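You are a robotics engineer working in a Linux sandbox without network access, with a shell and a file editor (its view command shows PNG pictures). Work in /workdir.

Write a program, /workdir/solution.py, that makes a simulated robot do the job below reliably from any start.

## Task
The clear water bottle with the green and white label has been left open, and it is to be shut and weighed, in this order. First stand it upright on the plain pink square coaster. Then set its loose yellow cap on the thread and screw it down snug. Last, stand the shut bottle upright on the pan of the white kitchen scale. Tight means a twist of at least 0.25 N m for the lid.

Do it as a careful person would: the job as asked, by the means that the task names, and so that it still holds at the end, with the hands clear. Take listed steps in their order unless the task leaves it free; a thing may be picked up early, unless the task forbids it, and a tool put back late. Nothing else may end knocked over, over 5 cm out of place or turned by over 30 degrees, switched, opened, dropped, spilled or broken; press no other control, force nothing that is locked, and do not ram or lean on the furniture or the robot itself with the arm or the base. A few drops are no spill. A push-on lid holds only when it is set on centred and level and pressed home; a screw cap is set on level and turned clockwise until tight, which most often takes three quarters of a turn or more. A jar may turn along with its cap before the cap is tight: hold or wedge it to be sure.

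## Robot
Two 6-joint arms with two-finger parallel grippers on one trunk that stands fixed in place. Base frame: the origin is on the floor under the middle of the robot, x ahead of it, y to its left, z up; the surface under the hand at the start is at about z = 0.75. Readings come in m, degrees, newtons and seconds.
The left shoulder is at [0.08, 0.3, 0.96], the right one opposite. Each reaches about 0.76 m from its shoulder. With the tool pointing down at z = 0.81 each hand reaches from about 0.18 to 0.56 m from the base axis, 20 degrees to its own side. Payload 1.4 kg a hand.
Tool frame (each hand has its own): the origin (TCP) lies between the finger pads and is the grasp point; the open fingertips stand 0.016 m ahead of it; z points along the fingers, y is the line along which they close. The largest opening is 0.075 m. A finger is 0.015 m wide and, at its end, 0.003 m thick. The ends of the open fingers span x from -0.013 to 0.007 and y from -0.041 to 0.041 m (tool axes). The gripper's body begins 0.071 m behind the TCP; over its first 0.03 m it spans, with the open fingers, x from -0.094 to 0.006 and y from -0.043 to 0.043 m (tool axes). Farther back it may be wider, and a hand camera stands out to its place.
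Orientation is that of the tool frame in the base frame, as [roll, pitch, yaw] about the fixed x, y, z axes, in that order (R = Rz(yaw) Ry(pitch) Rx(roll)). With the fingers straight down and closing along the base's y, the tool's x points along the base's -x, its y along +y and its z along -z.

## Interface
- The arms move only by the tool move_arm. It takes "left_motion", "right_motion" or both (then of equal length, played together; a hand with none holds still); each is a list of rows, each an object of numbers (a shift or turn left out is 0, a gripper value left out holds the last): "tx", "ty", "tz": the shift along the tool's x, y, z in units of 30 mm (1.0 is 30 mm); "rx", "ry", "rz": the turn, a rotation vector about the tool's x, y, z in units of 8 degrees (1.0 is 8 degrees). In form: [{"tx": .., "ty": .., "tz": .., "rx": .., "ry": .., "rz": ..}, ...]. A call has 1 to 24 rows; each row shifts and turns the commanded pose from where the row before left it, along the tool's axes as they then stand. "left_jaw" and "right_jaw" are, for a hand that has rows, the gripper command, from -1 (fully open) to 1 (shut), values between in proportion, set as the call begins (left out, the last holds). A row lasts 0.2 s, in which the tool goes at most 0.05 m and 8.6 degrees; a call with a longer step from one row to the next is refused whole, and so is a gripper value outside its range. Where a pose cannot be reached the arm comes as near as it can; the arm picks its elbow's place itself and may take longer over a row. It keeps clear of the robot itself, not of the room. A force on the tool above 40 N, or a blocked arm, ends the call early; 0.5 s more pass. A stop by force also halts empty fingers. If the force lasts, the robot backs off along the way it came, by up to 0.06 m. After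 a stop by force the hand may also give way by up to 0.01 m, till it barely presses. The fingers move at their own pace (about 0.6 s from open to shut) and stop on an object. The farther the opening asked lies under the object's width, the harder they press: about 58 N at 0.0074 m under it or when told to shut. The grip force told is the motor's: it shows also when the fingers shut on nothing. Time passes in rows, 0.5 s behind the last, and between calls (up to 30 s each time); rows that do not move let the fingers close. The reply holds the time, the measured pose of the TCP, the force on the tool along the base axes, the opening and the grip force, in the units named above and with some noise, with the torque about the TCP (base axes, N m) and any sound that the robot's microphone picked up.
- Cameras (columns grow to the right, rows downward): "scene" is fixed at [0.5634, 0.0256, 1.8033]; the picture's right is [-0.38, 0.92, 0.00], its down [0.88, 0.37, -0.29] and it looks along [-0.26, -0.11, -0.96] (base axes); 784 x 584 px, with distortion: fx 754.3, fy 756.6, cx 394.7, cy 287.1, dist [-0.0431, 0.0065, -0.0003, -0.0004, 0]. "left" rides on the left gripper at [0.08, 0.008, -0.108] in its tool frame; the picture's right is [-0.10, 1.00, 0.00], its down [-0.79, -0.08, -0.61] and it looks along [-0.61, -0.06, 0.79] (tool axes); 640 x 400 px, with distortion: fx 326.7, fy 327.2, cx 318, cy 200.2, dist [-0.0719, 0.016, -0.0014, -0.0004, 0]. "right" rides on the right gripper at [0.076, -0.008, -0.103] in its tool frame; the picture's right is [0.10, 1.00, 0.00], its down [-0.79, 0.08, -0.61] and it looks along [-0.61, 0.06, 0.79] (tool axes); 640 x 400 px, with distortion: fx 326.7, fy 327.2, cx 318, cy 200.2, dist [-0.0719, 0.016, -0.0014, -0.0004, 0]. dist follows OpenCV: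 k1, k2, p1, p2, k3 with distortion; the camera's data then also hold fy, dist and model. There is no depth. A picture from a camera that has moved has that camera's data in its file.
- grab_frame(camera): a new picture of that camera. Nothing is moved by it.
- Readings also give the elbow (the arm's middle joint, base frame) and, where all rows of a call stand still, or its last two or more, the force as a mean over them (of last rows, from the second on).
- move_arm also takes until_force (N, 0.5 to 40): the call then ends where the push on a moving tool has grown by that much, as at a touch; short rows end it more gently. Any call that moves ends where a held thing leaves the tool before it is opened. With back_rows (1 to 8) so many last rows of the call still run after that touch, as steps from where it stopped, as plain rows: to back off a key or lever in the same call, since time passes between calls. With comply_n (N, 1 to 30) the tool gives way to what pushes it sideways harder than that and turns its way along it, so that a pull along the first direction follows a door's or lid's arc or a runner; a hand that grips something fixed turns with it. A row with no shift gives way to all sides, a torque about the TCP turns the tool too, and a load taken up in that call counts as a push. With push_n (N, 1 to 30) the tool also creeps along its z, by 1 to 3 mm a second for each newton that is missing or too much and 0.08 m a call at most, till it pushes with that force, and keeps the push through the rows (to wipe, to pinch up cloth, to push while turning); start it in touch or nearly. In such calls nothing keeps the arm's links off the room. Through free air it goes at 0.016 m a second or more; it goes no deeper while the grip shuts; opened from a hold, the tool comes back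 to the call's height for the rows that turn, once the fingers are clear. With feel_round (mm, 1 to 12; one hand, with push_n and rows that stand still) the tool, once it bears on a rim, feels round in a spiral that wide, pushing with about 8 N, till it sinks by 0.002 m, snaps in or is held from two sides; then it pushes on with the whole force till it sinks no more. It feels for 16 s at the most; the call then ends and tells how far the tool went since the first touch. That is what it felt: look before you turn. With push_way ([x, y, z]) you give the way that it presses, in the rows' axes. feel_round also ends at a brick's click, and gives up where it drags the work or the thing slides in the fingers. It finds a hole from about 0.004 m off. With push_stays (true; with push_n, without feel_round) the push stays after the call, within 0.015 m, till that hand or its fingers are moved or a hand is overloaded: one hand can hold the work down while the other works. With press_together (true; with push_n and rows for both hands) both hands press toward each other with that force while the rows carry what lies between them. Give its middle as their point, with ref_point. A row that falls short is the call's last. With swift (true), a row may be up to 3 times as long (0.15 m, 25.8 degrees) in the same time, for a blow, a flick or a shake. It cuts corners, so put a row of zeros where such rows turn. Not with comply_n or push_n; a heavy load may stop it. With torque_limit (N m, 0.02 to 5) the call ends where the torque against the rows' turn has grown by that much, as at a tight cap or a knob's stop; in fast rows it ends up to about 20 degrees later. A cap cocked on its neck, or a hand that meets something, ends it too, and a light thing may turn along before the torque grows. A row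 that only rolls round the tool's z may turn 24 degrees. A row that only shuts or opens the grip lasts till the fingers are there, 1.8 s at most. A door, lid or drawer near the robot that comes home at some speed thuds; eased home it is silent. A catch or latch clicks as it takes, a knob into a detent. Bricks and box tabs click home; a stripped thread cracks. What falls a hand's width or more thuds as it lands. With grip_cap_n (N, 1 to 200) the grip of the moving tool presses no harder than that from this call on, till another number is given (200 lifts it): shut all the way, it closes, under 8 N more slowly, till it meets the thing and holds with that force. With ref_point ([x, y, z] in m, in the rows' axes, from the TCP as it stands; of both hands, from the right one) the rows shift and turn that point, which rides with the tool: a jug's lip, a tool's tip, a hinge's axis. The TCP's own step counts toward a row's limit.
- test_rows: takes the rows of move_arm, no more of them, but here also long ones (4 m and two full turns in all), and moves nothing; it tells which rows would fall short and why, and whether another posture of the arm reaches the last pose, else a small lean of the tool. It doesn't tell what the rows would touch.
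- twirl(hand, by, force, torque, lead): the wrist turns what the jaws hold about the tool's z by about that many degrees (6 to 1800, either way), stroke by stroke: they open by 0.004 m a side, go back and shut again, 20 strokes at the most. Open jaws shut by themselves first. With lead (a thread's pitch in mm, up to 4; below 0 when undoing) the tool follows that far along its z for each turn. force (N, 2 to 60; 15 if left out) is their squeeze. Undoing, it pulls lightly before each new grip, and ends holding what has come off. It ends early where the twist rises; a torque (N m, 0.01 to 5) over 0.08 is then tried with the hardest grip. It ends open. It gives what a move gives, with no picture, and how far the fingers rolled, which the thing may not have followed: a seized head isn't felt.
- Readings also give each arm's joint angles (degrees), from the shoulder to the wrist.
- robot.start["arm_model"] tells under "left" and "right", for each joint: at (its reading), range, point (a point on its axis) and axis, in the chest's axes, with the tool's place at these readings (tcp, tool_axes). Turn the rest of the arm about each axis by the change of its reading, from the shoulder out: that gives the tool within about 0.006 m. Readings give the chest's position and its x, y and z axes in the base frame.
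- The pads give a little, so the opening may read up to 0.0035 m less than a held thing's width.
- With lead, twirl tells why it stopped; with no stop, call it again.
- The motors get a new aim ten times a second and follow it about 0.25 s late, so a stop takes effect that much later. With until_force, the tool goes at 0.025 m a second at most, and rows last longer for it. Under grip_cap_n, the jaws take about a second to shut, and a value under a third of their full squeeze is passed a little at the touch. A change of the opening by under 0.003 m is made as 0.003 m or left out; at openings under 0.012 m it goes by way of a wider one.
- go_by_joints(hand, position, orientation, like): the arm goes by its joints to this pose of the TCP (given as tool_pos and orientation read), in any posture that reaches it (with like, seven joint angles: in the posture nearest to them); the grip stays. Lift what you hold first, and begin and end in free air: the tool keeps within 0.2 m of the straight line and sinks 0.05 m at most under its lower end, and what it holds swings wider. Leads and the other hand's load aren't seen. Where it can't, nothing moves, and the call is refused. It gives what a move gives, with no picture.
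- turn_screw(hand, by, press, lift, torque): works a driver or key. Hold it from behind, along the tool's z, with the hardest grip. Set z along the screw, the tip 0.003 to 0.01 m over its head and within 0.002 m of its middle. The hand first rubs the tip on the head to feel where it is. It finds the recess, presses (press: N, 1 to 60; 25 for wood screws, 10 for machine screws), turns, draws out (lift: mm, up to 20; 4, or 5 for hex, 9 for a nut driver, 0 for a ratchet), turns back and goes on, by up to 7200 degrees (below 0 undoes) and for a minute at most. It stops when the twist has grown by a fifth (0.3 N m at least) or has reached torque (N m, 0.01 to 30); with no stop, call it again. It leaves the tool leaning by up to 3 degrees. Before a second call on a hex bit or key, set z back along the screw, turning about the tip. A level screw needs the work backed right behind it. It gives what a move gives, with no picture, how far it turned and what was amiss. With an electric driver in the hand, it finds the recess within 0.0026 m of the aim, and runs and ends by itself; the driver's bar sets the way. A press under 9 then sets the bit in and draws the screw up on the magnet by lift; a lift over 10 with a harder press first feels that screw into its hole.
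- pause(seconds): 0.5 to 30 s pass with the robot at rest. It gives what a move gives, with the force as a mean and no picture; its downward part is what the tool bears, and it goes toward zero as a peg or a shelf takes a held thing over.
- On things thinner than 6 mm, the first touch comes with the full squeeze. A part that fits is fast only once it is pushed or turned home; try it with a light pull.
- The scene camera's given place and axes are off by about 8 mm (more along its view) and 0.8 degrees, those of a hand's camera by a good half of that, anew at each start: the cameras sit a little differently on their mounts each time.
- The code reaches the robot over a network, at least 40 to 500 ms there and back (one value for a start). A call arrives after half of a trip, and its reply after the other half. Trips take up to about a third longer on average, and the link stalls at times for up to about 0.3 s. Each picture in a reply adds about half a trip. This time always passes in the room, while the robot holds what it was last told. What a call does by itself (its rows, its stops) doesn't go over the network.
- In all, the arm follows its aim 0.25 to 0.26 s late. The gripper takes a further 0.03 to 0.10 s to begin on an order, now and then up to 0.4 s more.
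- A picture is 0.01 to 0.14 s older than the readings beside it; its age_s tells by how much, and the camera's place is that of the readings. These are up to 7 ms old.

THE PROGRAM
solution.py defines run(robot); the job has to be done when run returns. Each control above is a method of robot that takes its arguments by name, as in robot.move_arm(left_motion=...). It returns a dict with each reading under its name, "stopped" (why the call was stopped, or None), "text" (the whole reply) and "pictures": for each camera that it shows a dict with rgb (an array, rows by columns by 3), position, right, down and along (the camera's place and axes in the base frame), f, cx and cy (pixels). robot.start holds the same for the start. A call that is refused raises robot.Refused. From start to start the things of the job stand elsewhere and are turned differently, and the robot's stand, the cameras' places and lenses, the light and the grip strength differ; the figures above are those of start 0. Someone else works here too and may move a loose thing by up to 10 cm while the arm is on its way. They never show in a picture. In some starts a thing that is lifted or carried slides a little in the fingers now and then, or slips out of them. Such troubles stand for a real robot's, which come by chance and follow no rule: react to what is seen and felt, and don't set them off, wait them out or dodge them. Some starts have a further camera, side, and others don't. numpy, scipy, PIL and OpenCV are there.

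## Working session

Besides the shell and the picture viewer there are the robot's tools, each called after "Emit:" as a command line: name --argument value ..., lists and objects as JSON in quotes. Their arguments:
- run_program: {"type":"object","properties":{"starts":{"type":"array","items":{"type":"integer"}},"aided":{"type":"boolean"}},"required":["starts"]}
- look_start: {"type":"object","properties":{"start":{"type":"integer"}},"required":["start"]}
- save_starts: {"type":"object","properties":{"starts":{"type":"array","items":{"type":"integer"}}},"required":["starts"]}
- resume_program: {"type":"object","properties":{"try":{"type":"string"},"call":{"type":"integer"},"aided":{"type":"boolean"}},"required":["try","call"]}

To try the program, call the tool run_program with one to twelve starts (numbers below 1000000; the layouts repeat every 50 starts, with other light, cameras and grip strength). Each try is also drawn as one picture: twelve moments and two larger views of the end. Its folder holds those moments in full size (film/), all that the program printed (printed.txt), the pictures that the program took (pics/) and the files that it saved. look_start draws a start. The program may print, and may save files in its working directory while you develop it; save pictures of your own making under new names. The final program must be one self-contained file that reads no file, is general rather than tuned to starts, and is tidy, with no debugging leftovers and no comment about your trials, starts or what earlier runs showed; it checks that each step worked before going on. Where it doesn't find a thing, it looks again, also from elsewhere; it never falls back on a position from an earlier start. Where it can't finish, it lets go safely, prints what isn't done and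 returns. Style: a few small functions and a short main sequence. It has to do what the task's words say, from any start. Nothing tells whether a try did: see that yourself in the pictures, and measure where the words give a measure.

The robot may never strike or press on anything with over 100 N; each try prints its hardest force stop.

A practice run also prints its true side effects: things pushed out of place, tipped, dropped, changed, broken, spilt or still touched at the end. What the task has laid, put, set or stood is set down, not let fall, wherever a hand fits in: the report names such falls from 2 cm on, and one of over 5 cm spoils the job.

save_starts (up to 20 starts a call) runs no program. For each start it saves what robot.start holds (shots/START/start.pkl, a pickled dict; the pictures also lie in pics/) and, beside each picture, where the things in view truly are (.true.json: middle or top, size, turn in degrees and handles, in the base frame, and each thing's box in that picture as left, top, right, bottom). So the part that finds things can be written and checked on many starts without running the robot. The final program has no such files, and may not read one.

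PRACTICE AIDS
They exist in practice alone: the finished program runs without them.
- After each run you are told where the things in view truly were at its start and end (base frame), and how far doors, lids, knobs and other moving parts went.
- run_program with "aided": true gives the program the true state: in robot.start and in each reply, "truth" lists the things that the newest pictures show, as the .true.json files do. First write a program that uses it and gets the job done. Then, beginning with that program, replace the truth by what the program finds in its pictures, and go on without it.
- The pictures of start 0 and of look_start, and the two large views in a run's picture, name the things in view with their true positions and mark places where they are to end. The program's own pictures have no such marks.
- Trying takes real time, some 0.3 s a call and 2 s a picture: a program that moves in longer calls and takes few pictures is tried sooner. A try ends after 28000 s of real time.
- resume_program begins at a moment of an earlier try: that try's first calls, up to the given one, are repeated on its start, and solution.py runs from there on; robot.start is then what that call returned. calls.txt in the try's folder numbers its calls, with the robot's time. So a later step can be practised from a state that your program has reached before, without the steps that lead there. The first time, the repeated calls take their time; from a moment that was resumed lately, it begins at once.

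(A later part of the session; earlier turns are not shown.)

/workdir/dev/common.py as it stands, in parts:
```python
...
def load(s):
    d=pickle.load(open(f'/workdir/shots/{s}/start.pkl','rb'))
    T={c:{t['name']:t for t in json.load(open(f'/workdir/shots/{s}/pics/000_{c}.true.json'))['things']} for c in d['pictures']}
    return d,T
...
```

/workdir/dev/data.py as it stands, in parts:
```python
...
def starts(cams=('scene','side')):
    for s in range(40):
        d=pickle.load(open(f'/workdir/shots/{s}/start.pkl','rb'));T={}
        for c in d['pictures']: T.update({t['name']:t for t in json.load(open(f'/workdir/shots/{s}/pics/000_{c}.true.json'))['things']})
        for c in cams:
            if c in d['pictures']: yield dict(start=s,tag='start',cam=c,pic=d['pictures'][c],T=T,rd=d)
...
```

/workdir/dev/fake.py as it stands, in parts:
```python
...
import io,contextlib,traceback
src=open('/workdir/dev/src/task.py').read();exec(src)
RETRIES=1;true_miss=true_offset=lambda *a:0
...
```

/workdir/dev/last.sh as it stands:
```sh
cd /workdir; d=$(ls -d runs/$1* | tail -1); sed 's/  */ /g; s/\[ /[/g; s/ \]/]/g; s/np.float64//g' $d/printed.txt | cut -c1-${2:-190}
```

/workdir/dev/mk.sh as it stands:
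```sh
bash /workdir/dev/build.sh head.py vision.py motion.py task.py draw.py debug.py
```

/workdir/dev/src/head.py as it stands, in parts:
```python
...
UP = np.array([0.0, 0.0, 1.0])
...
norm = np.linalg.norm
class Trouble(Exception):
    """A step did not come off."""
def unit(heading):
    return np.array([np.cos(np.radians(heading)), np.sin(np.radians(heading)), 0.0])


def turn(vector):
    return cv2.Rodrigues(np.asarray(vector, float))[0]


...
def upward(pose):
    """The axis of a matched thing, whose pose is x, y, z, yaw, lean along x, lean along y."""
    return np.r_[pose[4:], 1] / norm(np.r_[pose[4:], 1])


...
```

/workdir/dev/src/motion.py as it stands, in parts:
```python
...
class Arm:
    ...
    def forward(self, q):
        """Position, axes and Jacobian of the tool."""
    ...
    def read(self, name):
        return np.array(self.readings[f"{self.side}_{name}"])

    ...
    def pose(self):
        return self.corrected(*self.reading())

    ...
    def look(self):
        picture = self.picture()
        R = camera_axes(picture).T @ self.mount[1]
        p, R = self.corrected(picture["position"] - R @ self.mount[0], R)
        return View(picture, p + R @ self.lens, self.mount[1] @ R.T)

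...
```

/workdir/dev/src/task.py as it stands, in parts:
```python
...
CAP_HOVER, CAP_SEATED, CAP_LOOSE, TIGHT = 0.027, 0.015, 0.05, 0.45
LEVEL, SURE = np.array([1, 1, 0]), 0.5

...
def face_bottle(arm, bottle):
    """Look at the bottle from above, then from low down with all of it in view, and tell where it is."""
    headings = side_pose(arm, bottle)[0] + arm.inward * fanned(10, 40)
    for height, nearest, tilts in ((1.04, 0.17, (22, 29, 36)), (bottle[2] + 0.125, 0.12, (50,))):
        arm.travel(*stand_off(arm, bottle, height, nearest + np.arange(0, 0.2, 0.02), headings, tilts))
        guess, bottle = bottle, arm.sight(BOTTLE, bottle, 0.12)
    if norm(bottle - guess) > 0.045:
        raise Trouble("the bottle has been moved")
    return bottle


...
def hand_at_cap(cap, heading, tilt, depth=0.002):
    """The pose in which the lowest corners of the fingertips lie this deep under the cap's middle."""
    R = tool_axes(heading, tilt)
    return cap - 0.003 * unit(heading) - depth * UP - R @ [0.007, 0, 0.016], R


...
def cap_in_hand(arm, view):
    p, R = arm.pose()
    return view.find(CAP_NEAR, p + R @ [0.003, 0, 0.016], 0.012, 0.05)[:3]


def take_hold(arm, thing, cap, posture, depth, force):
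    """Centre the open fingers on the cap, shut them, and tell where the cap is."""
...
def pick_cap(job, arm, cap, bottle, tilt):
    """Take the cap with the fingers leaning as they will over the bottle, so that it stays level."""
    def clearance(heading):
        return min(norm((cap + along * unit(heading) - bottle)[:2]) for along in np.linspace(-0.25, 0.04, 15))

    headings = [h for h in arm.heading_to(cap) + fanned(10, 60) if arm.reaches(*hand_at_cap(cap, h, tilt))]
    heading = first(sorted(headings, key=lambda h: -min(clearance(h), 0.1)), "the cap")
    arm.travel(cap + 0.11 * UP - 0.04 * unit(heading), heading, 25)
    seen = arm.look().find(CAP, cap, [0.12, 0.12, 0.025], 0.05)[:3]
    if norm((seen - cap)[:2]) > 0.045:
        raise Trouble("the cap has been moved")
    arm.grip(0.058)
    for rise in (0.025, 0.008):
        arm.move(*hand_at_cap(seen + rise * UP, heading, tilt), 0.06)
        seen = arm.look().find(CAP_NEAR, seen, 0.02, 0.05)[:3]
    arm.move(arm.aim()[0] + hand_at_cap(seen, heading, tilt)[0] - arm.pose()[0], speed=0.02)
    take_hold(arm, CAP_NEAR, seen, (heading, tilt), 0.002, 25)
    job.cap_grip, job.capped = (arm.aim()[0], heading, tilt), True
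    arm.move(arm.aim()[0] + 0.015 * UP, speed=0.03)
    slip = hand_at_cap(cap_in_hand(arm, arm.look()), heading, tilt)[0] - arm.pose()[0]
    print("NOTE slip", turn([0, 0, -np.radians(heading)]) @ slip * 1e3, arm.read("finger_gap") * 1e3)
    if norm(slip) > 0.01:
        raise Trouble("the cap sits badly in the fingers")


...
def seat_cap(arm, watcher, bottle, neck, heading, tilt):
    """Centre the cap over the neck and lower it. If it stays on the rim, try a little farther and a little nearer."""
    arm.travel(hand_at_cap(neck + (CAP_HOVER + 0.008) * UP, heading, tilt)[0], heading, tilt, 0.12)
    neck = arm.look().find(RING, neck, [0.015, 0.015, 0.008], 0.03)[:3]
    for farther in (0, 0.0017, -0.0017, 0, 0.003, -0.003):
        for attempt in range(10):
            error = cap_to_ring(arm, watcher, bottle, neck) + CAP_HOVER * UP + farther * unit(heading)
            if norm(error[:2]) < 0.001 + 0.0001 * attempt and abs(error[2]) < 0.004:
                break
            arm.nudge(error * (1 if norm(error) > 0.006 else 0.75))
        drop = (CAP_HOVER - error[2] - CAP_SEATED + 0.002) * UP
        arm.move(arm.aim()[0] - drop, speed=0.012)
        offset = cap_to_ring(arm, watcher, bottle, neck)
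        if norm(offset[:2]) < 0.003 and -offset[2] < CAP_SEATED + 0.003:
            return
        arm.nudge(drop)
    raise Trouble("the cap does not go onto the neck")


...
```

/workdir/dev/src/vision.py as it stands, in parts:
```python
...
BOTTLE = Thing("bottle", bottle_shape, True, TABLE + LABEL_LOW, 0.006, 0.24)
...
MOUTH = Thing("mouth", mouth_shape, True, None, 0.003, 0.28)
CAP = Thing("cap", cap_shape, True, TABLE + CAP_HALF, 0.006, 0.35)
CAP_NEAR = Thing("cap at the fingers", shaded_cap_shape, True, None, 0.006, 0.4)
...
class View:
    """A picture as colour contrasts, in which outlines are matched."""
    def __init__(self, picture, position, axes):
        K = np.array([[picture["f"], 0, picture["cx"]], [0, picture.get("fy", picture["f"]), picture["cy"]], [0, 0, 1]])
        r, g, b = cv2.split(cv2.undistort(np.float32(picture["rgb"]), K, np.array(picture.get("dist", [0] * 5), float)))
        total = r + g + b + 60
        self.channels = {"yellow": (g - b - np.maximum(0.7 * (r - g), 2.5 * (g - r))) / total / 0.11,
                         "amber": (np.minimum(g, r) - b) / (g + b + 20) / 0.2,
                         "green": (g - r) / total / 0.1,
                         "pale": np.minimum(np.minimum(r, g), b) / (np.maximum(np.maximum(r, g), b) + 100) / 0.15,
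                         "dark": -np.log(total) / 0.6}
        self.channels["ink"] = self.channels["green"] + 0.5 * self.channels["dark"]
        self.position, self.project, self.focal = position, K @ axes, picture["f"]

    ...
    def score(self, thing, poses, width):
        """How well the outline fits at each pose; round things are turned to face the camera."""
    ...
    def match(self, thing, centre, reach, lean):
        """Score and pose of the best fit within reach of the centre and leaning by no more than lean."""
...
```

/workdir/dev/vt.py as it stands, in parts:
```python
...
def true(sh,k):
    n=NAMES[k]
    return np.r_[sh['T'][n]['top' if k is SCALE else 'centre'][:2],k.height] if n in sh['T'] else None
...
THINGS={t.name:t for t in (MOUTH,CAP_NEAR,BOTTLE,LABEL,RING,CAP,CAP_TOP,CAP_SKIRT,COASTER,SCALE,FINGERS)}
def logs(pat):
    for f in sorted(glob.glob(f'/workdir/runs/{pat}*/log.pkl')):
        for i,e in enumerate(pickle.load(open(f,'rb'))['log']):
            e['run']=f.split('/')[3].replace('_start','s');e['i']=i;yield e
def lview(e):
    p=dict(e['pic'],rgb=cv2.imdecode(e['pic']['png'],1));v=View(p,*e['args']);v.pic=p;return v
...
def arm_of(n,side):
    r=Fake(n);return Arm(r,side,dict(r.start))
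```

```bash
cd /workdir; cat > dev/seat.py <<'E'
import sys,glob,re,numpy as np
np.set_printoptions(precision=1,suppress=True,linewidth=200)
for pre in sys.argv[1:]:
  for d in sorted(glob.glob(f'/workdir/runs/{pre}*')):
    t=open(d+'/printed.txt').read();prev=None;tilt=None
    for l in t.split('\n'):
        if l.startswith('PLAN'): tilt=l.split()[3]
        if l.startswith('OFFSET') and 'true (' in l:
            n=[float(x) for x in re.findall(r'-?\d+\.?\d*',l.replace('float64',''))]
            b,tr=np.array(n[3:6]),np.array(n[6:9])
            if b[2]>-22.5 and prev is not None and prev[0][2]<-22.5: print(d[-12:].split('/')[-1].replace('_start','s'),tilt,'pre',prev[0][:2],prev[1][:2],'post',b,tr[:2],'OK' if b[2]>-18 else 'FAIL')
            prev=b,tr
E
python3 dev/seat.py 024 025 026 027 029 | tr -s ' '; python3 dev/pick.py 029s3:68,69,110 029s18:39,40,37
```

```text
025s13 30 pre [8.1 0.4] [7.9 1. ] post [ -0.7 -1.3 -19.8] [ 0.1 -1. ] FAIL
025s13 30 pre [1.6 0.9] [0.9 1.1] post [ -1.6 -1. -21.5] [-0.9 -1.1] FAIL
025s13 30 pre [0. 0.] [1. 0.1] post [ -1.5 -0.3 -16.7] [0. 0.] OK
025s22 30 pre [-0.1 0. ] [-1.1 -0.9] post [ 0. -0.9 -13.8] [0. 0.] OK
025s6 30 pre [-0.1 0.1] [0.9 1.1] post [ 0.4 0.1 -13.5] [-0.2 2. ] OK
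026s27 30 pre [-0.7 -0.8] [-0.1 -1. ] post [ -0.2 0. -15.9] [0. 0.] OK
026s28 35 pre [-0.4 0.9] [-0.6 1.9] post [ -1.6 0.1 -12.3] [-0.3 1. ] OK
026s32 50 pre [-0.1 0.4] [0.9 0.5] post [ -0.5 -0.1 -14.5] [-0.9 -0.5] OK
026s37 30 pre [-0.6 -0.6] [ 2. -0.4] post [ 0.6 -1.3 -21.2] [-2.9 0.6] FAIL
026s37 30 pre [-0. 0.4] [2.2 0.6] post [ 0.6 -0.4 -20.5] [-1.8 1.4] FAIL
026s37 30 pre [0.2 0.5] [2.2 0.6] post [ 1.3 0.3 -20.4] [-2.8 1.5] FAIL
026s37 30 pre [ 0.2 -0.5] [ 2.9 -0.6] post [ 2.2 0.2 -20.4] [-0.8 1.2] FAIL
026s37 30 pre [0.1 0.2] [1.2 0.8] post [ -2.4 1.2 -19.6] [-2.6 2.5] FAIL
026s37 30 pre [0.5 0.5] [0.2 1. ] post [ -1.6 -0.7 -12.5] [-1. 0.2] OK
026s9 30 pre [-1. -0.] [-1. 0.1] post [ -3.6 -0.3 -20. ] [-4. 0.2] FAIL
026s9 30 pre [-0. -0.6] [0. 0.] post [ -0.8 -0. -13.2] [-1. 0.1] OK
027s2 30 pre [ 0.2 -0. ] [0.9 1.1] post [ -0.9 -0.1 -13.9] [-0.9 -1.1] OK
027s25 30 pre [-0.5 -0.4] [-1. -0.2] post [ -2.1 -0.1 -20.4] [-2. -0.4] FAIL
027s25 30 pre [-1.5 0.7] [-1.2 0.8] post [ -3.5 1. -20.8] [-3.3 1.4] FAIL
027s25 30 pre [2.2 1.1] [1.8 1.4] post [ 0.5 0.9 -20.8] [-1.4 1.8] FAIL
027s25 30 pre [ 0.9 -0.3] [1. 0.2] post [ 0.6 0.8 -13.9] [0. 0.] OK
027s37 30 pre [-0.2 -0.1] [0. 0.] post [ 0.2 0. -14. ] [-1. 0.2] OK
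027s9 30 pre [0.3 0.5] [0.1 1. ] post [ -0.1 0. -14.1] [-1. 0.1] OK
029s0 30 pre [-0.6 -0.1] [0. 0.] post [ -0.4 -0.2 -13.9] [-0. 1.] OK
029s1 30 pre [-0.5 -0.3] [-1. -0.2] post [ -0.2 -0.1 -13.9] [-0.2 1. ] OK
029s18 30 pre [0.7 0.2] [1. 0.1] post [ 0.5 -0.2 -16.2] [0. 0.] OK
029s3 30 pre [0.5 0.7] [0. 1.] post [ 0.1 -0.1 -14.4] [0. 1.] OK
029s4 45 pre [0.6 0.4] [0. 0.] post [ -0.1 0.1 -14.4] [0. 0.] OK
029s5 30 pre [-0.3 -1. ] [ 0.2 -1. ] post [ -2.4 -0.8 -20.9] [-2. -0.4] FAIL
029s5 30 pre [-2.2 -0.9] [-2. -0.4] post [ -4. -0.3 -20.8] [-4.1 0.3] FAIL
029s5 30 pre [ 2.3 -0.5] [2. 0.4] post [ 0.9 -0.4 -20.9] [1. 0.2] FAIL
029s5 30 pre [-0.4 0.4] [-1.2 0.8] post [ -2. 0.2 -20.6] [-2.1 0.6] FAIL
029s5 30 pre [-3.6 0.4] [-3.3 1.4] post [ -4.6 0.5 -20.7] [-4.3 1.3] FAIL
029s5 30 pre [ 2.4 -0.4] [2. 0.4] post [ 0.8 -0.9 -17.2] [ 1.2 -0.8] OK
```

View /tmp/m.png

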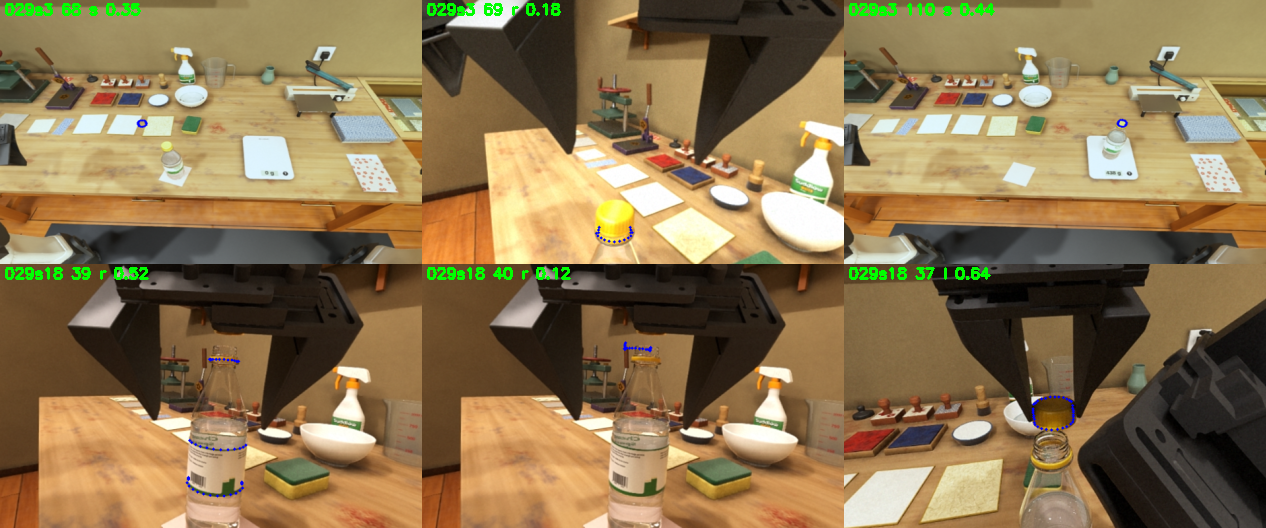

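```bash
cd /workdir/dev; cat vt.py; cat > marg.py <<'E'
import sys;sys.path.insert(0,'/workdir/dev')
from vt import *
np.set_printoptions(precision=1,suppress=True,linewidth=200)
for pre in sys.argv[1:]:
  L=list(logs(pre))
  seen=set()
  for e in L:
    if e['fn']=='face_bottle' and e['score']>.3:
        v=lview(e);pose=e['pose']
        if v.position[2]>1.0: continue
        up=upward(pose);hs=np.arange(0.15,0.26,0.001)
        def px(h):
            y=v.project@(pose[:3]+h*up-v.position);return y[:2]/y[2]
        vals=[]
        for h in hs:
            u=px(h).round().astype(int)
            vals.append(v.channels['dark'][u[1],u[0]] if 0<=u[1]<400 and 0<=u[0]<640 else 0)
        vals=np.array(vals);k=np.argmax(vals>np.median(vals[8:20])+0.7)
        low=next(h for h in np.arange(0,-.1,-.001) if px(h)[1]<3 or h<-.098)
        print(e['run'],e['i'],'top over ring %.0f'%((hs[k]-.1375)*1e3),'under foot %.0f'%(-low*1e3),'dist %.0f'%(norm((pose[:3]-v.position)[:2])*1e3),end=' | ')
  print()
E
python3 marg.py 029 027 026
```

```text
from data import *
import time,sys
exec(open('/workdir/dev/src/head.py').read()+open('/workdir/dev/src/vision.py').read()+open('/workdir/dev/src/draw.py').read())
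NAMES={CAP:'lid',BOTTLE:'water bottle',LABEL:'water bottle',COASTER:'pink pulp coaster',SCALE:'kitchen scale pan'}
def true(sh,k):
    n=NAMES[k]
    return np.r_[sh['T'][n]['top' if k is SCALE else 'centre'][:2],k.height] if n in sh['T'] else None
def view(sh):
    p=sh['pic'];v=View(p,np.array(p['position']),np.array([p['right'],p['down'],p['along']]));v.pic=p;return v
THINGS={t.name:t for t in (MOUTH,CAP_NEAR,BOTTLE,LABEL,RING,CAP,CAP_TOP,CAP_SKIRT,COASTER,SCALE,FINGERS)}
def logs(pat):
    for f in sorted(glob.glob(f'/workdir/runs/{pat}*/log.pkl')):
        for i,e in enumerate(pickle.load(open(f,'rb'))['log']):
            e['run']=f.split('/')[3].replace('_start','s');e['i']=i;yield e
def lview(e):
    p=dict(e['pic'],rgb=cv2.imdecode(e['pic']['png'],1));v=View(p,*e['args']);v.pic=p;return v
_SH={}
def hview(sh):
    """hand view with fingertip shift; also TCP"""
    k=sh['start'],sh['cam'];ax=lambda p:np.array([p['right'],p['down'],p['along']])
    if k not in _SH:
        d=pickle.load(open(f'/workdir/shots/{k[0]}/start.pkl','rb'));p=d['pictures'][k[1]]
        R=Rotation.from_euler('xyz',d[k[1]+'_orientation'],degrees=True).as_matrix();m=(np.array(p['position'])-d[k[1]+'_tool_pos'])@R;A=ax(p)@R
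        s,pose=View(p,m,A).match(FINGERS,np.zeros(3),.018,0);_SH[k]=m,A,m-pose[:3],s
    m,A,lens,s=_SH[k];p=sh['pic'];R=ax(p).T@A;tcp=p['position']-R@m
    v=View(p,tcp+R@lens,ax(p));v.pic=p;v.tcp=tcp;return v
exec(open('/workdir/dev/src/motion.py').read())
class Fake:
    def __init__(s,n): s.start=pickle.load(open(f'/workdir/shots/{n}/start.pkl','rb'))
def arm_of(n,side):
    r=Fake(n);return Arm(r,side,dict(r.start))
029s0 6 top over ring 42 under foot 58 dist 248 | 029s0 26 top over ring 45 under foot 51 dist 248 | 029s0 62 top over ring 41 under foot 57 dist 254 | 029s1 6 top over ring 72 under foot 18 dist 228 | 029s1 26 top over ring 54 under foot 48 dist 246 | 029s1 76 top over ring 50 under foot 48 dist 244 | 029s18 6 top over ring 43 under foot 45 dist 247 | 029s18 29 top over ring 30 under foot 56 dist 243 | 029s18 46 top over ring 34 under foot 53 dist 244 | 029s18 88 top over ring 34 under foot 54 dist 245 | 029s3 6 top over ring 59 under foot 47 dist 229 | 029s3 31 top over ring 30 under foot 49 dist 232 | 029s3 73 top over ring 30 under foot 48 dist 237 | 029s4 6 top over ring 58 under foot 39 dist 244 | 029s4 24 top over ring 56 under foot 41 dist 247 | 029s4 36 top over ring 58 under foot 39 dist 249 | 029s4 94 top over ring 62 under foot 41 dist 250 | 029s5 6 top over ring 51 under foot 52 dist 225 | 029s5 26 top over ring 43 under foot 47 dist 226 | 029s5 143 top over ring 45 under foot 39 dist 232 | 
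027s18 6 top over ring 45 under foot 43 dist 248 | 027s18 29 top over ring 32 under foot 54 dist 244 | 027s18 39 top over ring 32 under foot 54 dist 243 | 027s18 49 top over ring 32 under foot 52 dist 240 | 027s2 6 top over ring 65 under foot 54 dist 246 | 027s2 29 top over ring 37 under foot 58 dist 245 | 027s2 65 top over ring 39 under foot 56 dist 252 | 027s25 6 top over ring 57 under foot 50 dist 230 | 027s25 26 top over ring 48 under foot 43 dist 235 | 027s25 133 top over ring 50 under foot 41 dist 237 | 027s37 6 top over ring 39 under foot 58 dist 249 | 027s37 15 top over ring 45 under foot 56 dist 249 | 027s37 35 top over ring 52 under foot 52 dist 250 | 027s37 76 top over ring 52 under foot 57 dist 256 | 027s37 86 top over ring 57 under foot 50 dist 261 | 027s4 6 top over ring 60 under foot 37 dist 244 | 027s4 24 top over ring 57 under foot 39 dist 246 | 027s4 34 top over ring 58 under foot 38 dist 246 | 027s4 44 top over ring 60 under foot 44 dist 249 | 027s9 6 top over ring 68 under foot 39 dist 243 | 027s9 32 top over ring 38 under foot 44 dist 245 | 027s9 67 top over ring 51 under foot 43 dist 246 | 027s9 77 top over ring 50 under foot 46 dist 250 | 
026s27 6 top over ring 65 under foot 49 dist 251 | 026s27 34 top over ring 68 under foot 46 dist 251 | 026s27 69 top over ring 71 under foot 45 dist 253 | 026s28 6 top over ring 52 under foot 47 dist 249 | 026s28 26 top over ring 39 under foot 60 dist 247 | 026s28 101 top over ring 47 under foot 55 dist 251 | 026s32 6 top over ring 47 under foot 55 dist 236 | 026s32 27 top over ring 51 under foot 45 dist 243 | 026s32 62 top over ring 54 under foot 44 dist 250 | 026s32 102 top over ring 55 under foot 46 dist 250 | 026s37 6 top over ring 37 under foot 58 dist 255 | 026s37 26 top over ring 53 under foot 54 dist 251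 | 026s37 113 top over ring 55 under foot 50 dist 254 | 026s37 196 top over ring 68 under foot 50 dist 262 | 026s4 6 top over ring 66 under foot 36 dist 247 | 026s4 24 top over ring 59 under foot 38 dist 247 | 026s4 40 top over ring 59 under foot 38 dist 247 | 026s4 54 top over ring 58 under foot 41 dist 248 | 026s9 6 top over ring 69 under foot 37 dist 244 | 026s9 32 top over ring 37 under foot 42 dist 247 | 026s9 47 top over ring 36 under foot 44 dist 247 | 026s9 66 top over ring 39 under foot 36 dist 246 | 
```

```bash
cd /workdir/dev; cat > /tmp/a.py <<'E'
import sys;sys.path.insert(0,'/workdir/dev')
from vt import *
np.set_printoptions(precision=1,suppress=True,linewidth=200)
ims=[]
for pre in ('029','027'):
 seen=set()
 for e in logs(pre):
    if e['fn']=='bottle_from_above' and e['thing']=='cap' and e['reach'][0]>.1 and e['run'] not in seen:
        seen.add(e['run'])
        v=lview(e);t=np.array(e['T']['lid']['centre'])
        s,p=v.match(CAP,np.r_[t[:2],e['centre'][2]],.025*np.array([1,1,0]),0)
        s2,p2=v.match(CAP_NEAR,np.r_[t[:2],e['centre'][2]],.025*np.array([1,1,0]),0)
        y=v.project@(p[:3]-v.position);u=(y[:2]/y[2]).round().astype(int)
        im=cv2.undistort(v.pic['rgb'],np.array([[v.pic['f'],0,v.pic['cx']],[0,v.pic['fy'],v.pic['cy']],[0,0,1]]),np.array(v.pic['dist']))
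        print(e['run'],e['i'],'%.2f'%e['score'],'local %.2f amber %.2f'%(s,s2),im[u[1]-2,u[0]],im[u[1],u[0]+20])
        ims.append(cv2.resize(im[u[1]-20:u[1]+20,u[0]-20:u[0]+20,::-1],None,fx=3,fy=3,interpolation=cv2.INTER_NEAREST))
cv2.imwrite('/tmp/m.png',np.hstack(ims))
E
python3 /tmp/a.py
```

```text
029s0 60 0.58 local 0.58 amber 0.39 [251 237 132] [191 141  91]
029s1 74 0.72 local 0.72 amber 0.61 [254 255  85] [220 166 102]
029s18 86 0.57 local 0.57 amber 0.37 [255 254 152] [205 145 104]
029s3 68 0.35 local 0.25 amber 0.27 [231 246 166] [194 169 111]
029s4 92 0.63 local 0.63 amber 0.57 [239 215  80] [184 133  80]
029s5 141 0.63 local 0.63 amber 0.48 [254 238 105] [222 171 111]
027s2 63 0.61 local 0.61 amber 0.47 [251 247 160] [172 127  85]
027s25 131 0.71 local 0.71 amber 0.66 [255 236  54] [153 118  83]
027s37 74 0.62 local 0.62 amber 0.47 [237 211  93] [166 124  81]
027s9 65 0.36 local 0.36 amber 0.18 [255 254 217] [207 158 107]
```

View /tmp/m.png

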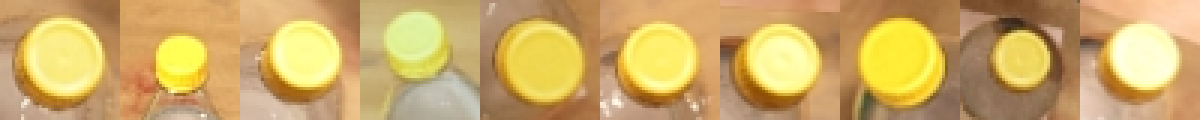

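```bash
cd /workdir/dev; cat data.py; ls ../shots | wc -l; cat > /tmp/a.py <<'E'
import sys;sys.path.insert(0,'/workdir/dev')
from vt import *
np.set_printoptions(precision=2,suppress=True,linewidth=200)
for cam in ('scene','side','left'):
  out=[]
  for d in sorted(glob.glob('/workdir/shots/*'),key=lambda x:int(x.split('/')[-1])):
    S=pickle.load(open(d+'/start.pkl','rb'))
    if cam not in S['pictures']: continue
    im=np.float32(S['pictures'][cam]['rgb'])+1
    out.append((np.median(im[...,0]/im[...,1]),np.median(im[...,2]/im[...,1])))
  out=np.array(out);print(cam,len(out),np.percentile(out,[0,5,25,50,75,95,100],axis=0).T)
E
python3 /tmp/a.py
```

```text
import pickle,glob,numpy as np,cv2,re,json
np.set_printoptions(precision=1,suppress=True,linewidth=220)
def shots(tags=None,pat='01[12]'):
    for f in sorted(glob.glob(f'/workdir/runs/{pat}_*/data.pkl')):
        s=int(re.search(r'start(\d+)',f).group(1))
        for sh in pickle.load(open(f,'rb'))['shots']:
            if tags is None or sh['tag'] in tags:
                sh['pic']['rgb']=cv2.imdecode(sh['pic']['png'],1);sh['start']=s
                sh['T']=dict(start_truth(s),**{t['name']:t for t in sh['rd']['truth']})
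                yield sh
def starts(cams=('scene','side')):
    for s in range(40):
        d=pickle.load(open(f'/workdir/shots/{s}/start.pkl','rb'));T={}
        for c in d['pictures']: T.update({t['name']:t for t in json.load(open(f'/workdir/shots/{s}/pics/000_{c}.true.json'))['things']})
        for c in cams:
            if c in d['pictures']: yield dict(start=s,tag='start',cam=c,pic=d['pictures'][c],T=T,rd=d)
def start_truth(s):
    return {t['name']:t for f in glob.glob(f'/workdir/shots/{s}/pics/*.true.json') for t in json.load(open(f))['things']}
40
scene 40 [[1.13 1.2  1.26 1.28 1.32 1.35 1.35]
 [0.6  0.62 0.64 0.66 0.69 0.71 0.77]]
side 18 [[1.19 1.22 1.26 1.31 1.33 1.37 1.39]
 [0.61 0.62 0.63 0.65 0.69 0.72 0.74]]
left 40 [[1.18 1.2  1.28 1.31 1.33 1.36 1.4 ]
 [0.6  0.61 0.62 0.65 0.66 0.69 0.71]]
```

```bash
cd /workdir/dev; nproc; cat > /tmp/a.py <<'E'
import sys;sys.path.insert(0,'/workdir/dev')
from vt import *
from multiprocessing import Pool
cv2.setNumThreads(1)
np.set_printoptions(precision=2,suppress=True,linewidth=200)
def bal(rgb,mode):
    im=np.float32(rgb);s=im[::8,::8]+1
    rg,bg=np.median(s[...,0]/s[...,1]),np.median(s[...,2]/s[...,1])
    if mode>=1: im[...,0]*=np.clip(1.29/rg,1 if mode==3 else .93,1.12)
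    if mode==2: im[...,2]*=np.clip(.66/bg,.9,1.1)
    return im,rg
def f(e):
    rgb=cv2.imdecode(e['pic']['png'],1);out=[];thing=THINGS[e['thing']]
    for mode in range(4):
        im,rg=bal(rgb,mode);v=View(dict(e['pic'],rgb=im),*e['args'])
        out.append(v.score(thing,e['pose'][None],2*norm(e['pose'][:3]-v.position)/v.focal)[0])
    return e['cam'][:2] in('sc','si'),e['thing'],rg,out
L=[e for p in('029','027','026') for e in logs(p) if e['score']>THINGS[e['thing']].least_score]
with Pool(4) as P: R=P.map(f,L,20)
for k in sorted({r[:2] for r in R}):
    a=np.array([r[3] for r in R if r[:2]==k]);rg=np.array([r[2] for r in R if r[:2]==k])
    print(k,len(a),'rg',np.percentile(rg,[0,100]),'min',a.min(0),'p10',np.percentile(a,10,axis=0),'mean',a.mean(0))
E
python3 /tmp/a.py
```

```text
2
(False, 'bottle') 282 rg [1.19 1.51] min [0.32 0.32 0.32 0.32] p10 [0.38 0.38 0.38 0.38] mean [0.5 0.5 0.5 0.5]
(False, 'cap') 33 rg [1.2  1.39] min [0.4  0.42 0.42 0.4 ] p10 [0.43 0.44 0.44 0.43] mean [0.63 0.63 0.63 0.62]
(False, 'cap at the fingers') 199 rg [1.2 1.4] min [0.52 0.52 0.52 0.52] p10 [0.61 0.61 0.62 0.61] mean [0.65 0.65 0.65 0.65]
(False, 'cap in the hand') 178 rg [1.22 1.51] min [0.42 0.42 0.44 0.42] p10 [0.52 0.52 0.53 0.52] mean [0.58 0.58 0.59 0.58]
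(False, 'cap on the bottle') 140 rg [1.19 1.33] min [0.43 0.43 0.43 0.43] p10 [0.61 0.61 0.63 0.61] mean [0.7 0.7 0.7 0.7]
(False, 'fingertips') 36 rg [1.18 1.44] min [0.43 0.43 0.43 0.43] p10 [0.5 0.5 0.5 0.5] mean [0.59 0.59 0.59 0.59]
(False, 'label') 340 rg [1.17 1.47] min [0.3 0.3 0.3 0.3] p10 [0.5 0.5 0.5 0.5] mean [0.59 0.58 0.58 0.59]
(False, 'neck') 139 rg [1.21 1.37] min [0.41 0.41 0.41 0.41] p10 [0.48 0.48 0.48 0.48] mean [0.54 0.54 0.54 0.54]
(False, 'scale') 4 rg [1.34 1.38] min [0.33 0.33 0.33 0.33] p10 [0.33 0.33 0.34 0.33] mean [0.44 0.45 0.45 0.44]
(True, 'cap') 115 rg [1.11 1.36] min [0.35 0.17 0.16 0.17] p10 [0.54 0.55 0.55 0.54] mean [0.62 0.62 0.62 0.62]
(True, 'coaster') 108 rg [1.11 1.37] min [0.26 0.26 0.27 0.26] p10 [0.31 0.31 0.31 0.31] mean [0.53 0.53 0.54 0.53]
(True, 'mouth') 124 rg [1.11 1.37] min [0.28 0.26 0.25 0.26] p10 [0.37 0.37 0.36 0.37] mean [0.43 0.43 0.43 0.43]
(True, 'scale') 85 rg [1.11 1.36] min [0.26 0.26 0.26 0.26] p10 [0.39 0.39 0.39 0.38] mean [0.61 0.61 0.61 0.61]
```

```bash
cd /workdir/dev; cat > /tmp/a.py <<'E'
import sys;sys.path.insert(0,'/workdir/dev')
from vt import *
from multiprocessing import Pool
cv2.setNumThreads(1)
np.set_printoptions(precision=2,suppress=True,linewidth=200)
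def bal(rgb,mode):
    im=np.float32(rgb);s=im[::8,::8]+1
    rg,bg=np.median(s[...,0]/s[...,1]),np.median(s[...,2]/s[...,1])
    if mode==1: im[...,0]*=np.clip(1.28/rg,1,1.15)
    if mode==2: im[...,0]*=np.clip(1.24/rg,1,1.15)
    return im,rg
def f(sh):
    out=[];p=sh['pic']
    for mode in range(3):
        im,rg=bal(p['rgb'],mode)
        if rg>1.25: return None
        v=View(dict(p,rgb=im),np.array(p['position']),np.array([p['right'],p['down'],p['along']]))
        c=true(sh,CAP);b=true(sh,BOTTLE)
        out.append([v.match(CAP,c,.03*np.array([1,1,0]),0)[0],v.match(MOUTH,np.r_[b[:2],.951],.03*np.array([1,1,0]),0)[0]])
    return sh['start'],sh['cam'],round(float(rg),2),np.array(out).T
with Pool(2) as P:
    for r in P.map(f,list(starts())):
        if r: print(*r[:3],*r[3])
for e in logs('029_start3'):
    if e['i'] in(68,110,108,105):
      for mode in range(3):
        v=View(dict(e['pic'],rgb=bal(cv2.imdecode(e['pic']['png'],1),mode)[0]),*e['args'])
        print(e['i'],mode,v.match(THINGS[e['thing']],e['centre'],e['reach'],0))
E
python3 /tmp/a.py
```

```text
1 scene 1.22 [0.7  0.69 0.7 ] [0.38 0.37 0.38]
3 scene 1.13 [0.7  0.68 0.69] [0.44 0.42 0.43]
3 side 1.19 [0.65 0.64 0.64] [0.32 0.3  0.31]
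12 side 1.23 [0.64 0.63 0.64] [0.19 0.18 0.18]
15 scene 1.23 [0.69 0.69 0.69] [0.43 0.43 0.43]
17 scene 1.17 [0.73 0.72 0.72] [0.44 0.43 0.43]
21 scene 1.2 [0.17 0.17 0.17] [0.49 0.48 0.48]
33 scene 1.21 [0.67 0.67 0.67] [0.5  0.49 0.5 ]
34 scene 1.23 [0.67 0.67 0.67] [0.38 0.38 0.38]
34 side 1.23 [0.68 0.68 0.68] [0.34 0.34 0.34]
36 scene 1.25 [0.56 0.56 0.56] [0.47 0.46 0.47]
68 0 (np.float32(0.35196188), array([0.49, 0.24, 0.96, 0.  , 0.  , 0.  ]))
68 1 (np.float32(0.46982086), array([0.39, 0.15, 0.96, 0.  , 0.  , 0.  ]))
68 2 (np.float32(0.47088295), array([0.39, 0.15, 0.96, 0.  , 0.  , 0.  ]))
105 0 (np.float32(0.34755433), array([ 0.48, -0.18,  1.  ,  0.  ,  0.  ,  0.  ]))
105 1 (np.float32(0.47872153), array([ 0.5 , -0.18,  1.  ,  0.  ,  0.  ,  0.  ]))
105 2 (np.float32(0.47962838), array([ 0.5 , -0.18,  1.  ,  0.  ,  0.  ,  0.  ]))
108 0 (np.float32(0.60580176), array([ 0.49, -0.18,  0.85,  0.  ,  0.  ,  0.  ]))
108 1 (np.float32(0.6145322), array([ 0.49, -0.18,  0.85,  0.  ,  0.  ,  0.  ]))
108 2 (np.float32(0.61141825), array([ 0.49, -0.18,  0.85,  0.  ,  0.  ,  0.  ]))
110 0 (np.float32(0.43534234), array([ 0.49, -0.18,  0.98,  0.  ,  0.  ,  0.  ]))
110 1 (np.float32(0.5557608), array([ 0.49, -0.18,  0.98,  0.  ,  0.  ,  0.  ]))
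110 2 (np.float32(0.55757785), array([ 0.49, -0.18,  0.98,  0.  ,  0.  ,  0.  ]))
```

```bash
cd /workdir; bash dev/last.sh 029_start4 150 | sed -n '/^ *25 /,/^ *31 /p;/^ *37 /,/^ *44 /p'; python3 dev/pick.py 029s4:28,29,30,39,40,41
```

```text
 25 le pick_cap cap 0.68 d[13. 7.8 0.9] lean[2.8 -2.4] err[-1. 0.8 1.3] tilt 0
 l t98 lag [1. -2.3 -2.] [0.1 -0.1 -0.1] gap 59.2 tz 0.0 [('wat', 0.858, 0, 20.0), ('lid', 0.756, 0, -90.0)]
 26 le pick_cap cap at the fingers 0.67 d[2. 2.1 -1.7] lean[0.4 -0.3] err[1. 2.9 -0.4] tilt 0
 27 le pick_cap cap at the fingers 0.62 d[2.7 -1.5 -0.8] lean[-1.4 -0.2] err[3.6 1.4 -1.2] tilt 0
 28 le take_hold cap at the fingers 0.63 d[-0.6 0.6 0.3] lean[-1.1 -0.8] err[3.1 2. -0.9] tilt 0
REGRIP [-3.1 0.6 -2.2]
 29 le take_hold cap at the fingers 0.60 d[-0. -0. 0.1] lean[-1.1 0.5] err[3.3 1.7 -0.9] tilt 0
REGRIP [1.4 -1.2 1.1]
 l t112 lag [-0.7 -0.4 -2.3] [-0.3 -0. -0.2] gap 30.6 tz 0.06 [('wat', 0.858, 0, 20.0), ('lid', 0.757, 0, -90.0)]
 30 le cap_in_hand cap at the fingers 0.56 d[11.3 -3.9 -4.4] lean[2.9 -2.1] err[13. -1.4 -6.6] tilt 0
NOTE slip [11.7 -1.2 -3.6] 30.599999999999998
Trouble: the cap sits badly in the fingers
 l t118 lag [-2.6 0.8 -2.4] [-0.2 0.3 -0.1] gap 75.0 tz 0.0 [('wat', 0.858, 0, 20.0), ('lid', 0.756, 0, -90.0)]
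 r t126 lag [-2.2 2.5 -2.1] [0.2 0.4 0.4] gap 75.0 tz -0.03 [('wat', 0.858, 0, 20.0), ('lid', 0.756, 0, -90.0)]
 31 sc follow coaster 0.47 d[0.2 0.3 0.] lean[0. 0.] err[-14.9 -6.7 1.] tilt 0
 37 le pick_cap cap 0.69 d[12.8 7.7 1.] lean[2.7 -0.6] err[-0.6 1.3 1.4] tilt 0
 l t165 lag [-3.5 -0.6 -2.4] [0.1 0.1 0.1] gap 59.2 tz -0.01 [('wat', 0.858, 0, 20.0), ('lid', 0.756, 0, -90.0)]
 38 le pick_cap cap at the fingers 0.68 d[1.3 2. -1.8] lean[0.5 -0.6] err[0.7 3.3 -0.3] tilt 0
 39 le pick_cap cap at the fingers 0.62 d[3.1 -1.6 -1.2] lean[-1.8 0.4] err[3.8 1.7 -1.6] tilt 0
 40 le take_hold cap at the fingers 0.62 d[0.1 -0.1 0.3] lean[-1.1 -0.4] err[3.9 1.6 -1.2] tilt 0
REGRIP [-2.6 0.5 -1.8]
 l t176 lag [4. -1.8 3.] [-0.2 -0.6 -0.1] gap 30.6 tz 0.04 [('wat', 0.858, 0, 20.0), ('lid', 0.757, 0, -90.0)]
 41 le cap_in_hand cap at the fingers 0.65 d[-6.2 1.7 -4.4] lean[-1. 0.8] err[2.8 2.2 -1.6] tilt 1
NOTE slip [-6.6 0.2 -3.6] 30.599999999999998
 42 le seat_cap neck 0.54 d[-1. 5.1 2.9] lean[1.7 0.5] err[1.9 3.7 3.4] tilt 0
 43 le cap_in_hand cap at the fingers 0.65 d[-6.1 2. -6.] lean[0.5 0.1] err[4.7 2.3 -0.] tilt 1
 44 le cap_to_ring neck 0.53 d[0.4 -0.1 -0.1] lean[1.5 1.6] err[2.2 3.6 3.3] tilt 0
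```

View /tmp/m.png

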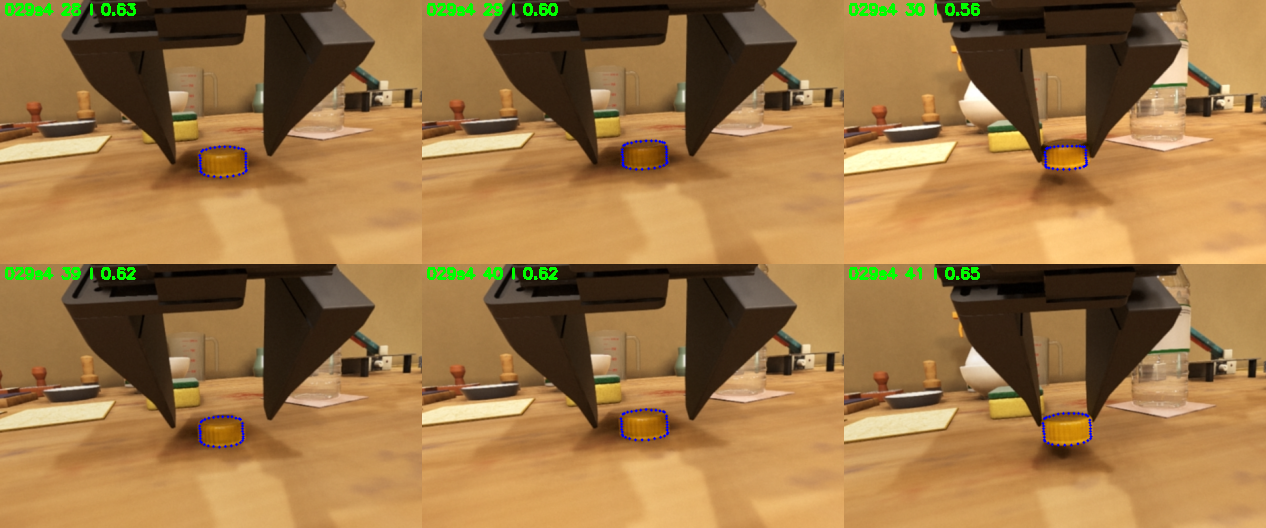

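```bash
cd /workdir/dev; cat > pk.py <<'E'
import sys;sys.path.insert(0,'/workdir/dev')
from vt import *
np.set_printoptions(precision=1,suppress=True,linewidth=200)
for r in sys.argv[1:]:
    D=pickle.load(open(f'/workdir/runs/{r}/log.pkl','rb'));a=arm_of(int(r.split('start')[1]),'left');print(r)
    M=[m for m in D['moves'] if 'pick_cap' in m['fn'] and 'travel' not in m['fn']];c=np.array(M[0]['T']['lid']['centre'])
    for i,m in enumerate(M):
        if not any(x['fn'][-2:]==['take_hold','grip'] for x in M[max(i-1,0):i+3]): continue
        p,R,_=a.forward(m['q']);h=np.arctan2(*R[:2,1]*[-1,1]);H=turn([0,0,-h]);rd=m['rd'];qm=np.radians(rd['left_joint angles'])[a.JOINTS]
        print(' ',m['fn'][-2][:5],'aim',H@(p-c)*1e3,'read',H@(rd['left_tool_pos']-c)*1e3,'dq',np.degrees(qm-m['q'])[1:],'F',H@rd['left_wrist_force'],'lid',H@(m['T']['lid']['centre']-c)*1e3)
E
python3 pk.py 029_start4 029_start18 029_start5 | tr -s ' '
```

```text
029_start4
 move aim [-5.1 4. 15.6] read [-4.5 0.6 14.1] dq [ 0.3 -0.3 0. -0.3 1.2] F [-3.7 -1.2 2.1] lid [0. 0. 0.]
 nudge aim [-7.7 3.9 13.9] read [-9.3 1.3 10.9] dq [ 0.4 0.2 -0.4 -0.6 1.1] F [ 0.9 -1.4 0.6] lid [0. 0. 0.]
 take_ aim [-7.7 3.9 13.9] read [-9.4 1.3 10.3] dq [ 0.6 0.2 -0.6 -0.9 0.9] F [ 0.5 -0.2 2.4] lid [-0.2 1. 1. ]
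 move aim [-7.7 3.9 28.9] read [-9.4 1.9 27. ] dq [ 0.2 0.1 0.2 -0.9 0.9] F [ 0. -1. -3.] lid [-0.2 1. 17. ]
 move aim [-11.9 4.9 21.9] read [-14. 1.9 19.9] dq [ 0.1 -0.1 0.6 -0.3 1.2] F [-0.1 -0.5 1.9] lid [-2.4 1.5 0. ]
 move aim [-7.5 4.9 13.5] read [-6.8 2. 13.4] dq [ 0.1 -0.4 0.7 -0.6 1. ] F [-3.7 -0.4 1.9] lid [-2.4 1.5 0. ]
 take_ aim [-7.5 4.9 13.5] read [-4.2 2.1 15.3] dq [ 0.1 -0.4 -0.1 -0.6 1. ] F [-1.4 -1. 1.5] lid [-2.4 1.5 1. ]
 move aim [-7.5 4.9 28.5] read [-7.1 2.3 29. ] dq [ 0. -0.3 0.4 -0.6 0.9] F [ 1.1 0.2 -3.7] lid [-5.6 1.7 14. ]
029_start18
 move aim [ 0.4 4.1 17.2] read [-2.6 -0.7 15.1] dq [ 0.2 0.1 0.4 -1.3 1.2] F [-3.9 0.1 1.8] lid [0. 0. 0.]
 nudge aim [-2.4 4.1 16.1] read [-6.9 0.3 12.7] dq [ 0.2 0.6 -0.1 -0.9 1.6] F [ 0.9 -0.9 1.8] lid [0. 0. 0.]
 take_ aim [-2.4 4.1 16.1] read [-7.7 0.6 11.5] dq [ 0.3 0.8 -0.4 -1.5 1.1] F [-1.5 -0.1 1.7] lid [0. 0. 1.]
 move aim [-2.4 4.1 31.1] read [-4.7 -0.3 27.4] dq [ 0.7 0. 0.2 -1.5 1.1] F [ 0.3 0.4 -1.9] lid [ 2.9 0.8 16. ]
 move aim [-4.4 5.7 28.1] read [-8.3 0.3 23.3] dq [ 0.8 -0. 0.6 -1.3 1.6] F [ 0.3 -0.4 1.9] lid [ 1.2 -0.7 0. ]
 move aim [-1.5 5.2 18.4] read [-3.3 -0.4 15.2] dq [ 0.6 -0. 0. -1.6 1.5] F [-0.9 0.1 1.9] lid [ 1.2 -0.7 0. ]
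 take_ aim [-1.5 5.2 18.4] read [-1.3 -1.1 15.9] dq [ 0.6 -0.2 0. -1.5 1.6] F [-1.7 -0.6 1.2] lid [ 1.2 -0.7 1. ]
 move aim [-1.5 5.2 33.4] read [-5.1 -1.7 28.7] dq [ 0.8 -0.2 0.6 -1.5 1.6] F [ 0. 0.2 -1. ] lid [-2.9 -0.8 13. ]
029_start5
 move aim [-8.3 -1.2 23.9] read [-7.3 -3.1 26.4] dq [-0.4 0.2 -0.2 -0.2 0.8] F [-0.8 -0. 1.9] lid [0. 0. 0.]
 move aim [-6.2 -1.2 14.2] read [-3.4 -2.6 18.4] dq [-0.5 -0.1 -0.2 -0.3 0.8] F [-8.1 0. 1.9] lid [0. 0. 0.]
 take_ aim [-6.2 -1.2 14.2] read [-2. -3.5 17.9] dq [-0.2 -0.4 -0.2 -0.2 0.8] F [-3.4 1. 0.7] lid [0. 0. 1.]
 move aim [-6.2 -1.2 29.2] read [-4.9 -3.1 29.3] dq [ 0.1 -0.1 -0.1 -0.2 0.8] F [-0.4 -0.4 -3. ] lid [-3. -0.5 11. ]
```

```bash
cd /workdir/dev; grep -h "NOTE slip" ../runs/02[679]*/printed.txt | awk '{printf "%.1f ", $NF}'; echo; python3 - <<'E'
s=open('src/task.py').read()
s=s.replace("(bottle[2] + 0.125, 0.12, (50,))","(bottle[2] + 0.14, 0.12, (50,))")
s=s.replace("for farther in (0, 0.0017, -0.0017, 0, 0.003, -0.003):","for nearer in (0.0005, 0.0015, -0.0007, 0.001, 0.0027, -0.002):")
s=s.replace("+ CAP_HOVER * UP + farther * unit(heading)","+ CAP_HOVER * UP - nearer * unit(heading)")
s=s.replace("try a little farther and a little nearer","try a little nearer and a little farther")
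old=s[s.index('    slip = hand_at_cap(cap_in_hand'):s.index('        raise Trouble("the cap sits badly')]
s=s.replace(old,'''    p, R = arm.pose()
    beyond_tips = ((cap_in_hand(arm, arm.look()) - p) @ R - FINGER_CORNER) @ [0.85, 0, 0.53]
    print("NOTE slip", beyond_tips * 1e3, arm.read("finger_gap") * 1e3)
    if beyond_tips > 0.0042 or arm.read("finger_gap") < 0.029:
''')
s=s.replace("depth * UP - R @ [0.007, 0, 0.016], R","depth * UP - R @ FINGER_CORNER, R")
s=s.replace("LEVEL, SURE = np.array([1, 1, 0]), 0.5","FINGER_CORNER, LEVEL, SURE = np.array([0.007, 0, 0.016]), np.array([1, 1, 0]), 0.5")
open('src/task.py','w').write(s)
s=open('src/vision.py').read()
s=s.replace('''        total = r + g + b + 60
''','''        r *= np.clip(1.24 / np.median((r + 1) / (g + 1)), 1, 1.15)  # wood and wall are warm: take out a green cast
        total = r + g + b + 60
''')
open('src/vision.py','w').write(s)
E
bash mk.sh; python3 fake.py 0.015 | tail -3; bash last.sh 029_start1/ 170 2>/dev/null | head -5; cat last.sh
```

```text
30.4 30.4 30.4 30.8 30.7 30.5 30.4 30.4 30.4 30.6 30.6 30.8 30.4 30.4 30.7 30.6 30.6 30.5 
37 The truth value of an array with more than one element is ambiguous. Use a.any() or a.all() work>shut_bottle>pick_cap b[34.3 19.8] cap[43.  38.9]
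38 The truth value of an array with more than one element is ambiguous. Use a.any() or a.all() work>shut_bottle>pick_cap b[52.5 14.6] cap[49.  26.3]
39 The truth value of an array with more than one element is ambiguous. Use a.any() or a.all() work>shut_bottle>pick_cap b[49.5 17.8] cap[52.9 38.2]
cd /workdir; d=$(ls -d runs/$1* | tail -1); sed 's/  */ /g; s/\[ /[/g; s/ \]/]/g; s/np.float64//g' $d/printed.txt | cut -c1-${2:-190}
```

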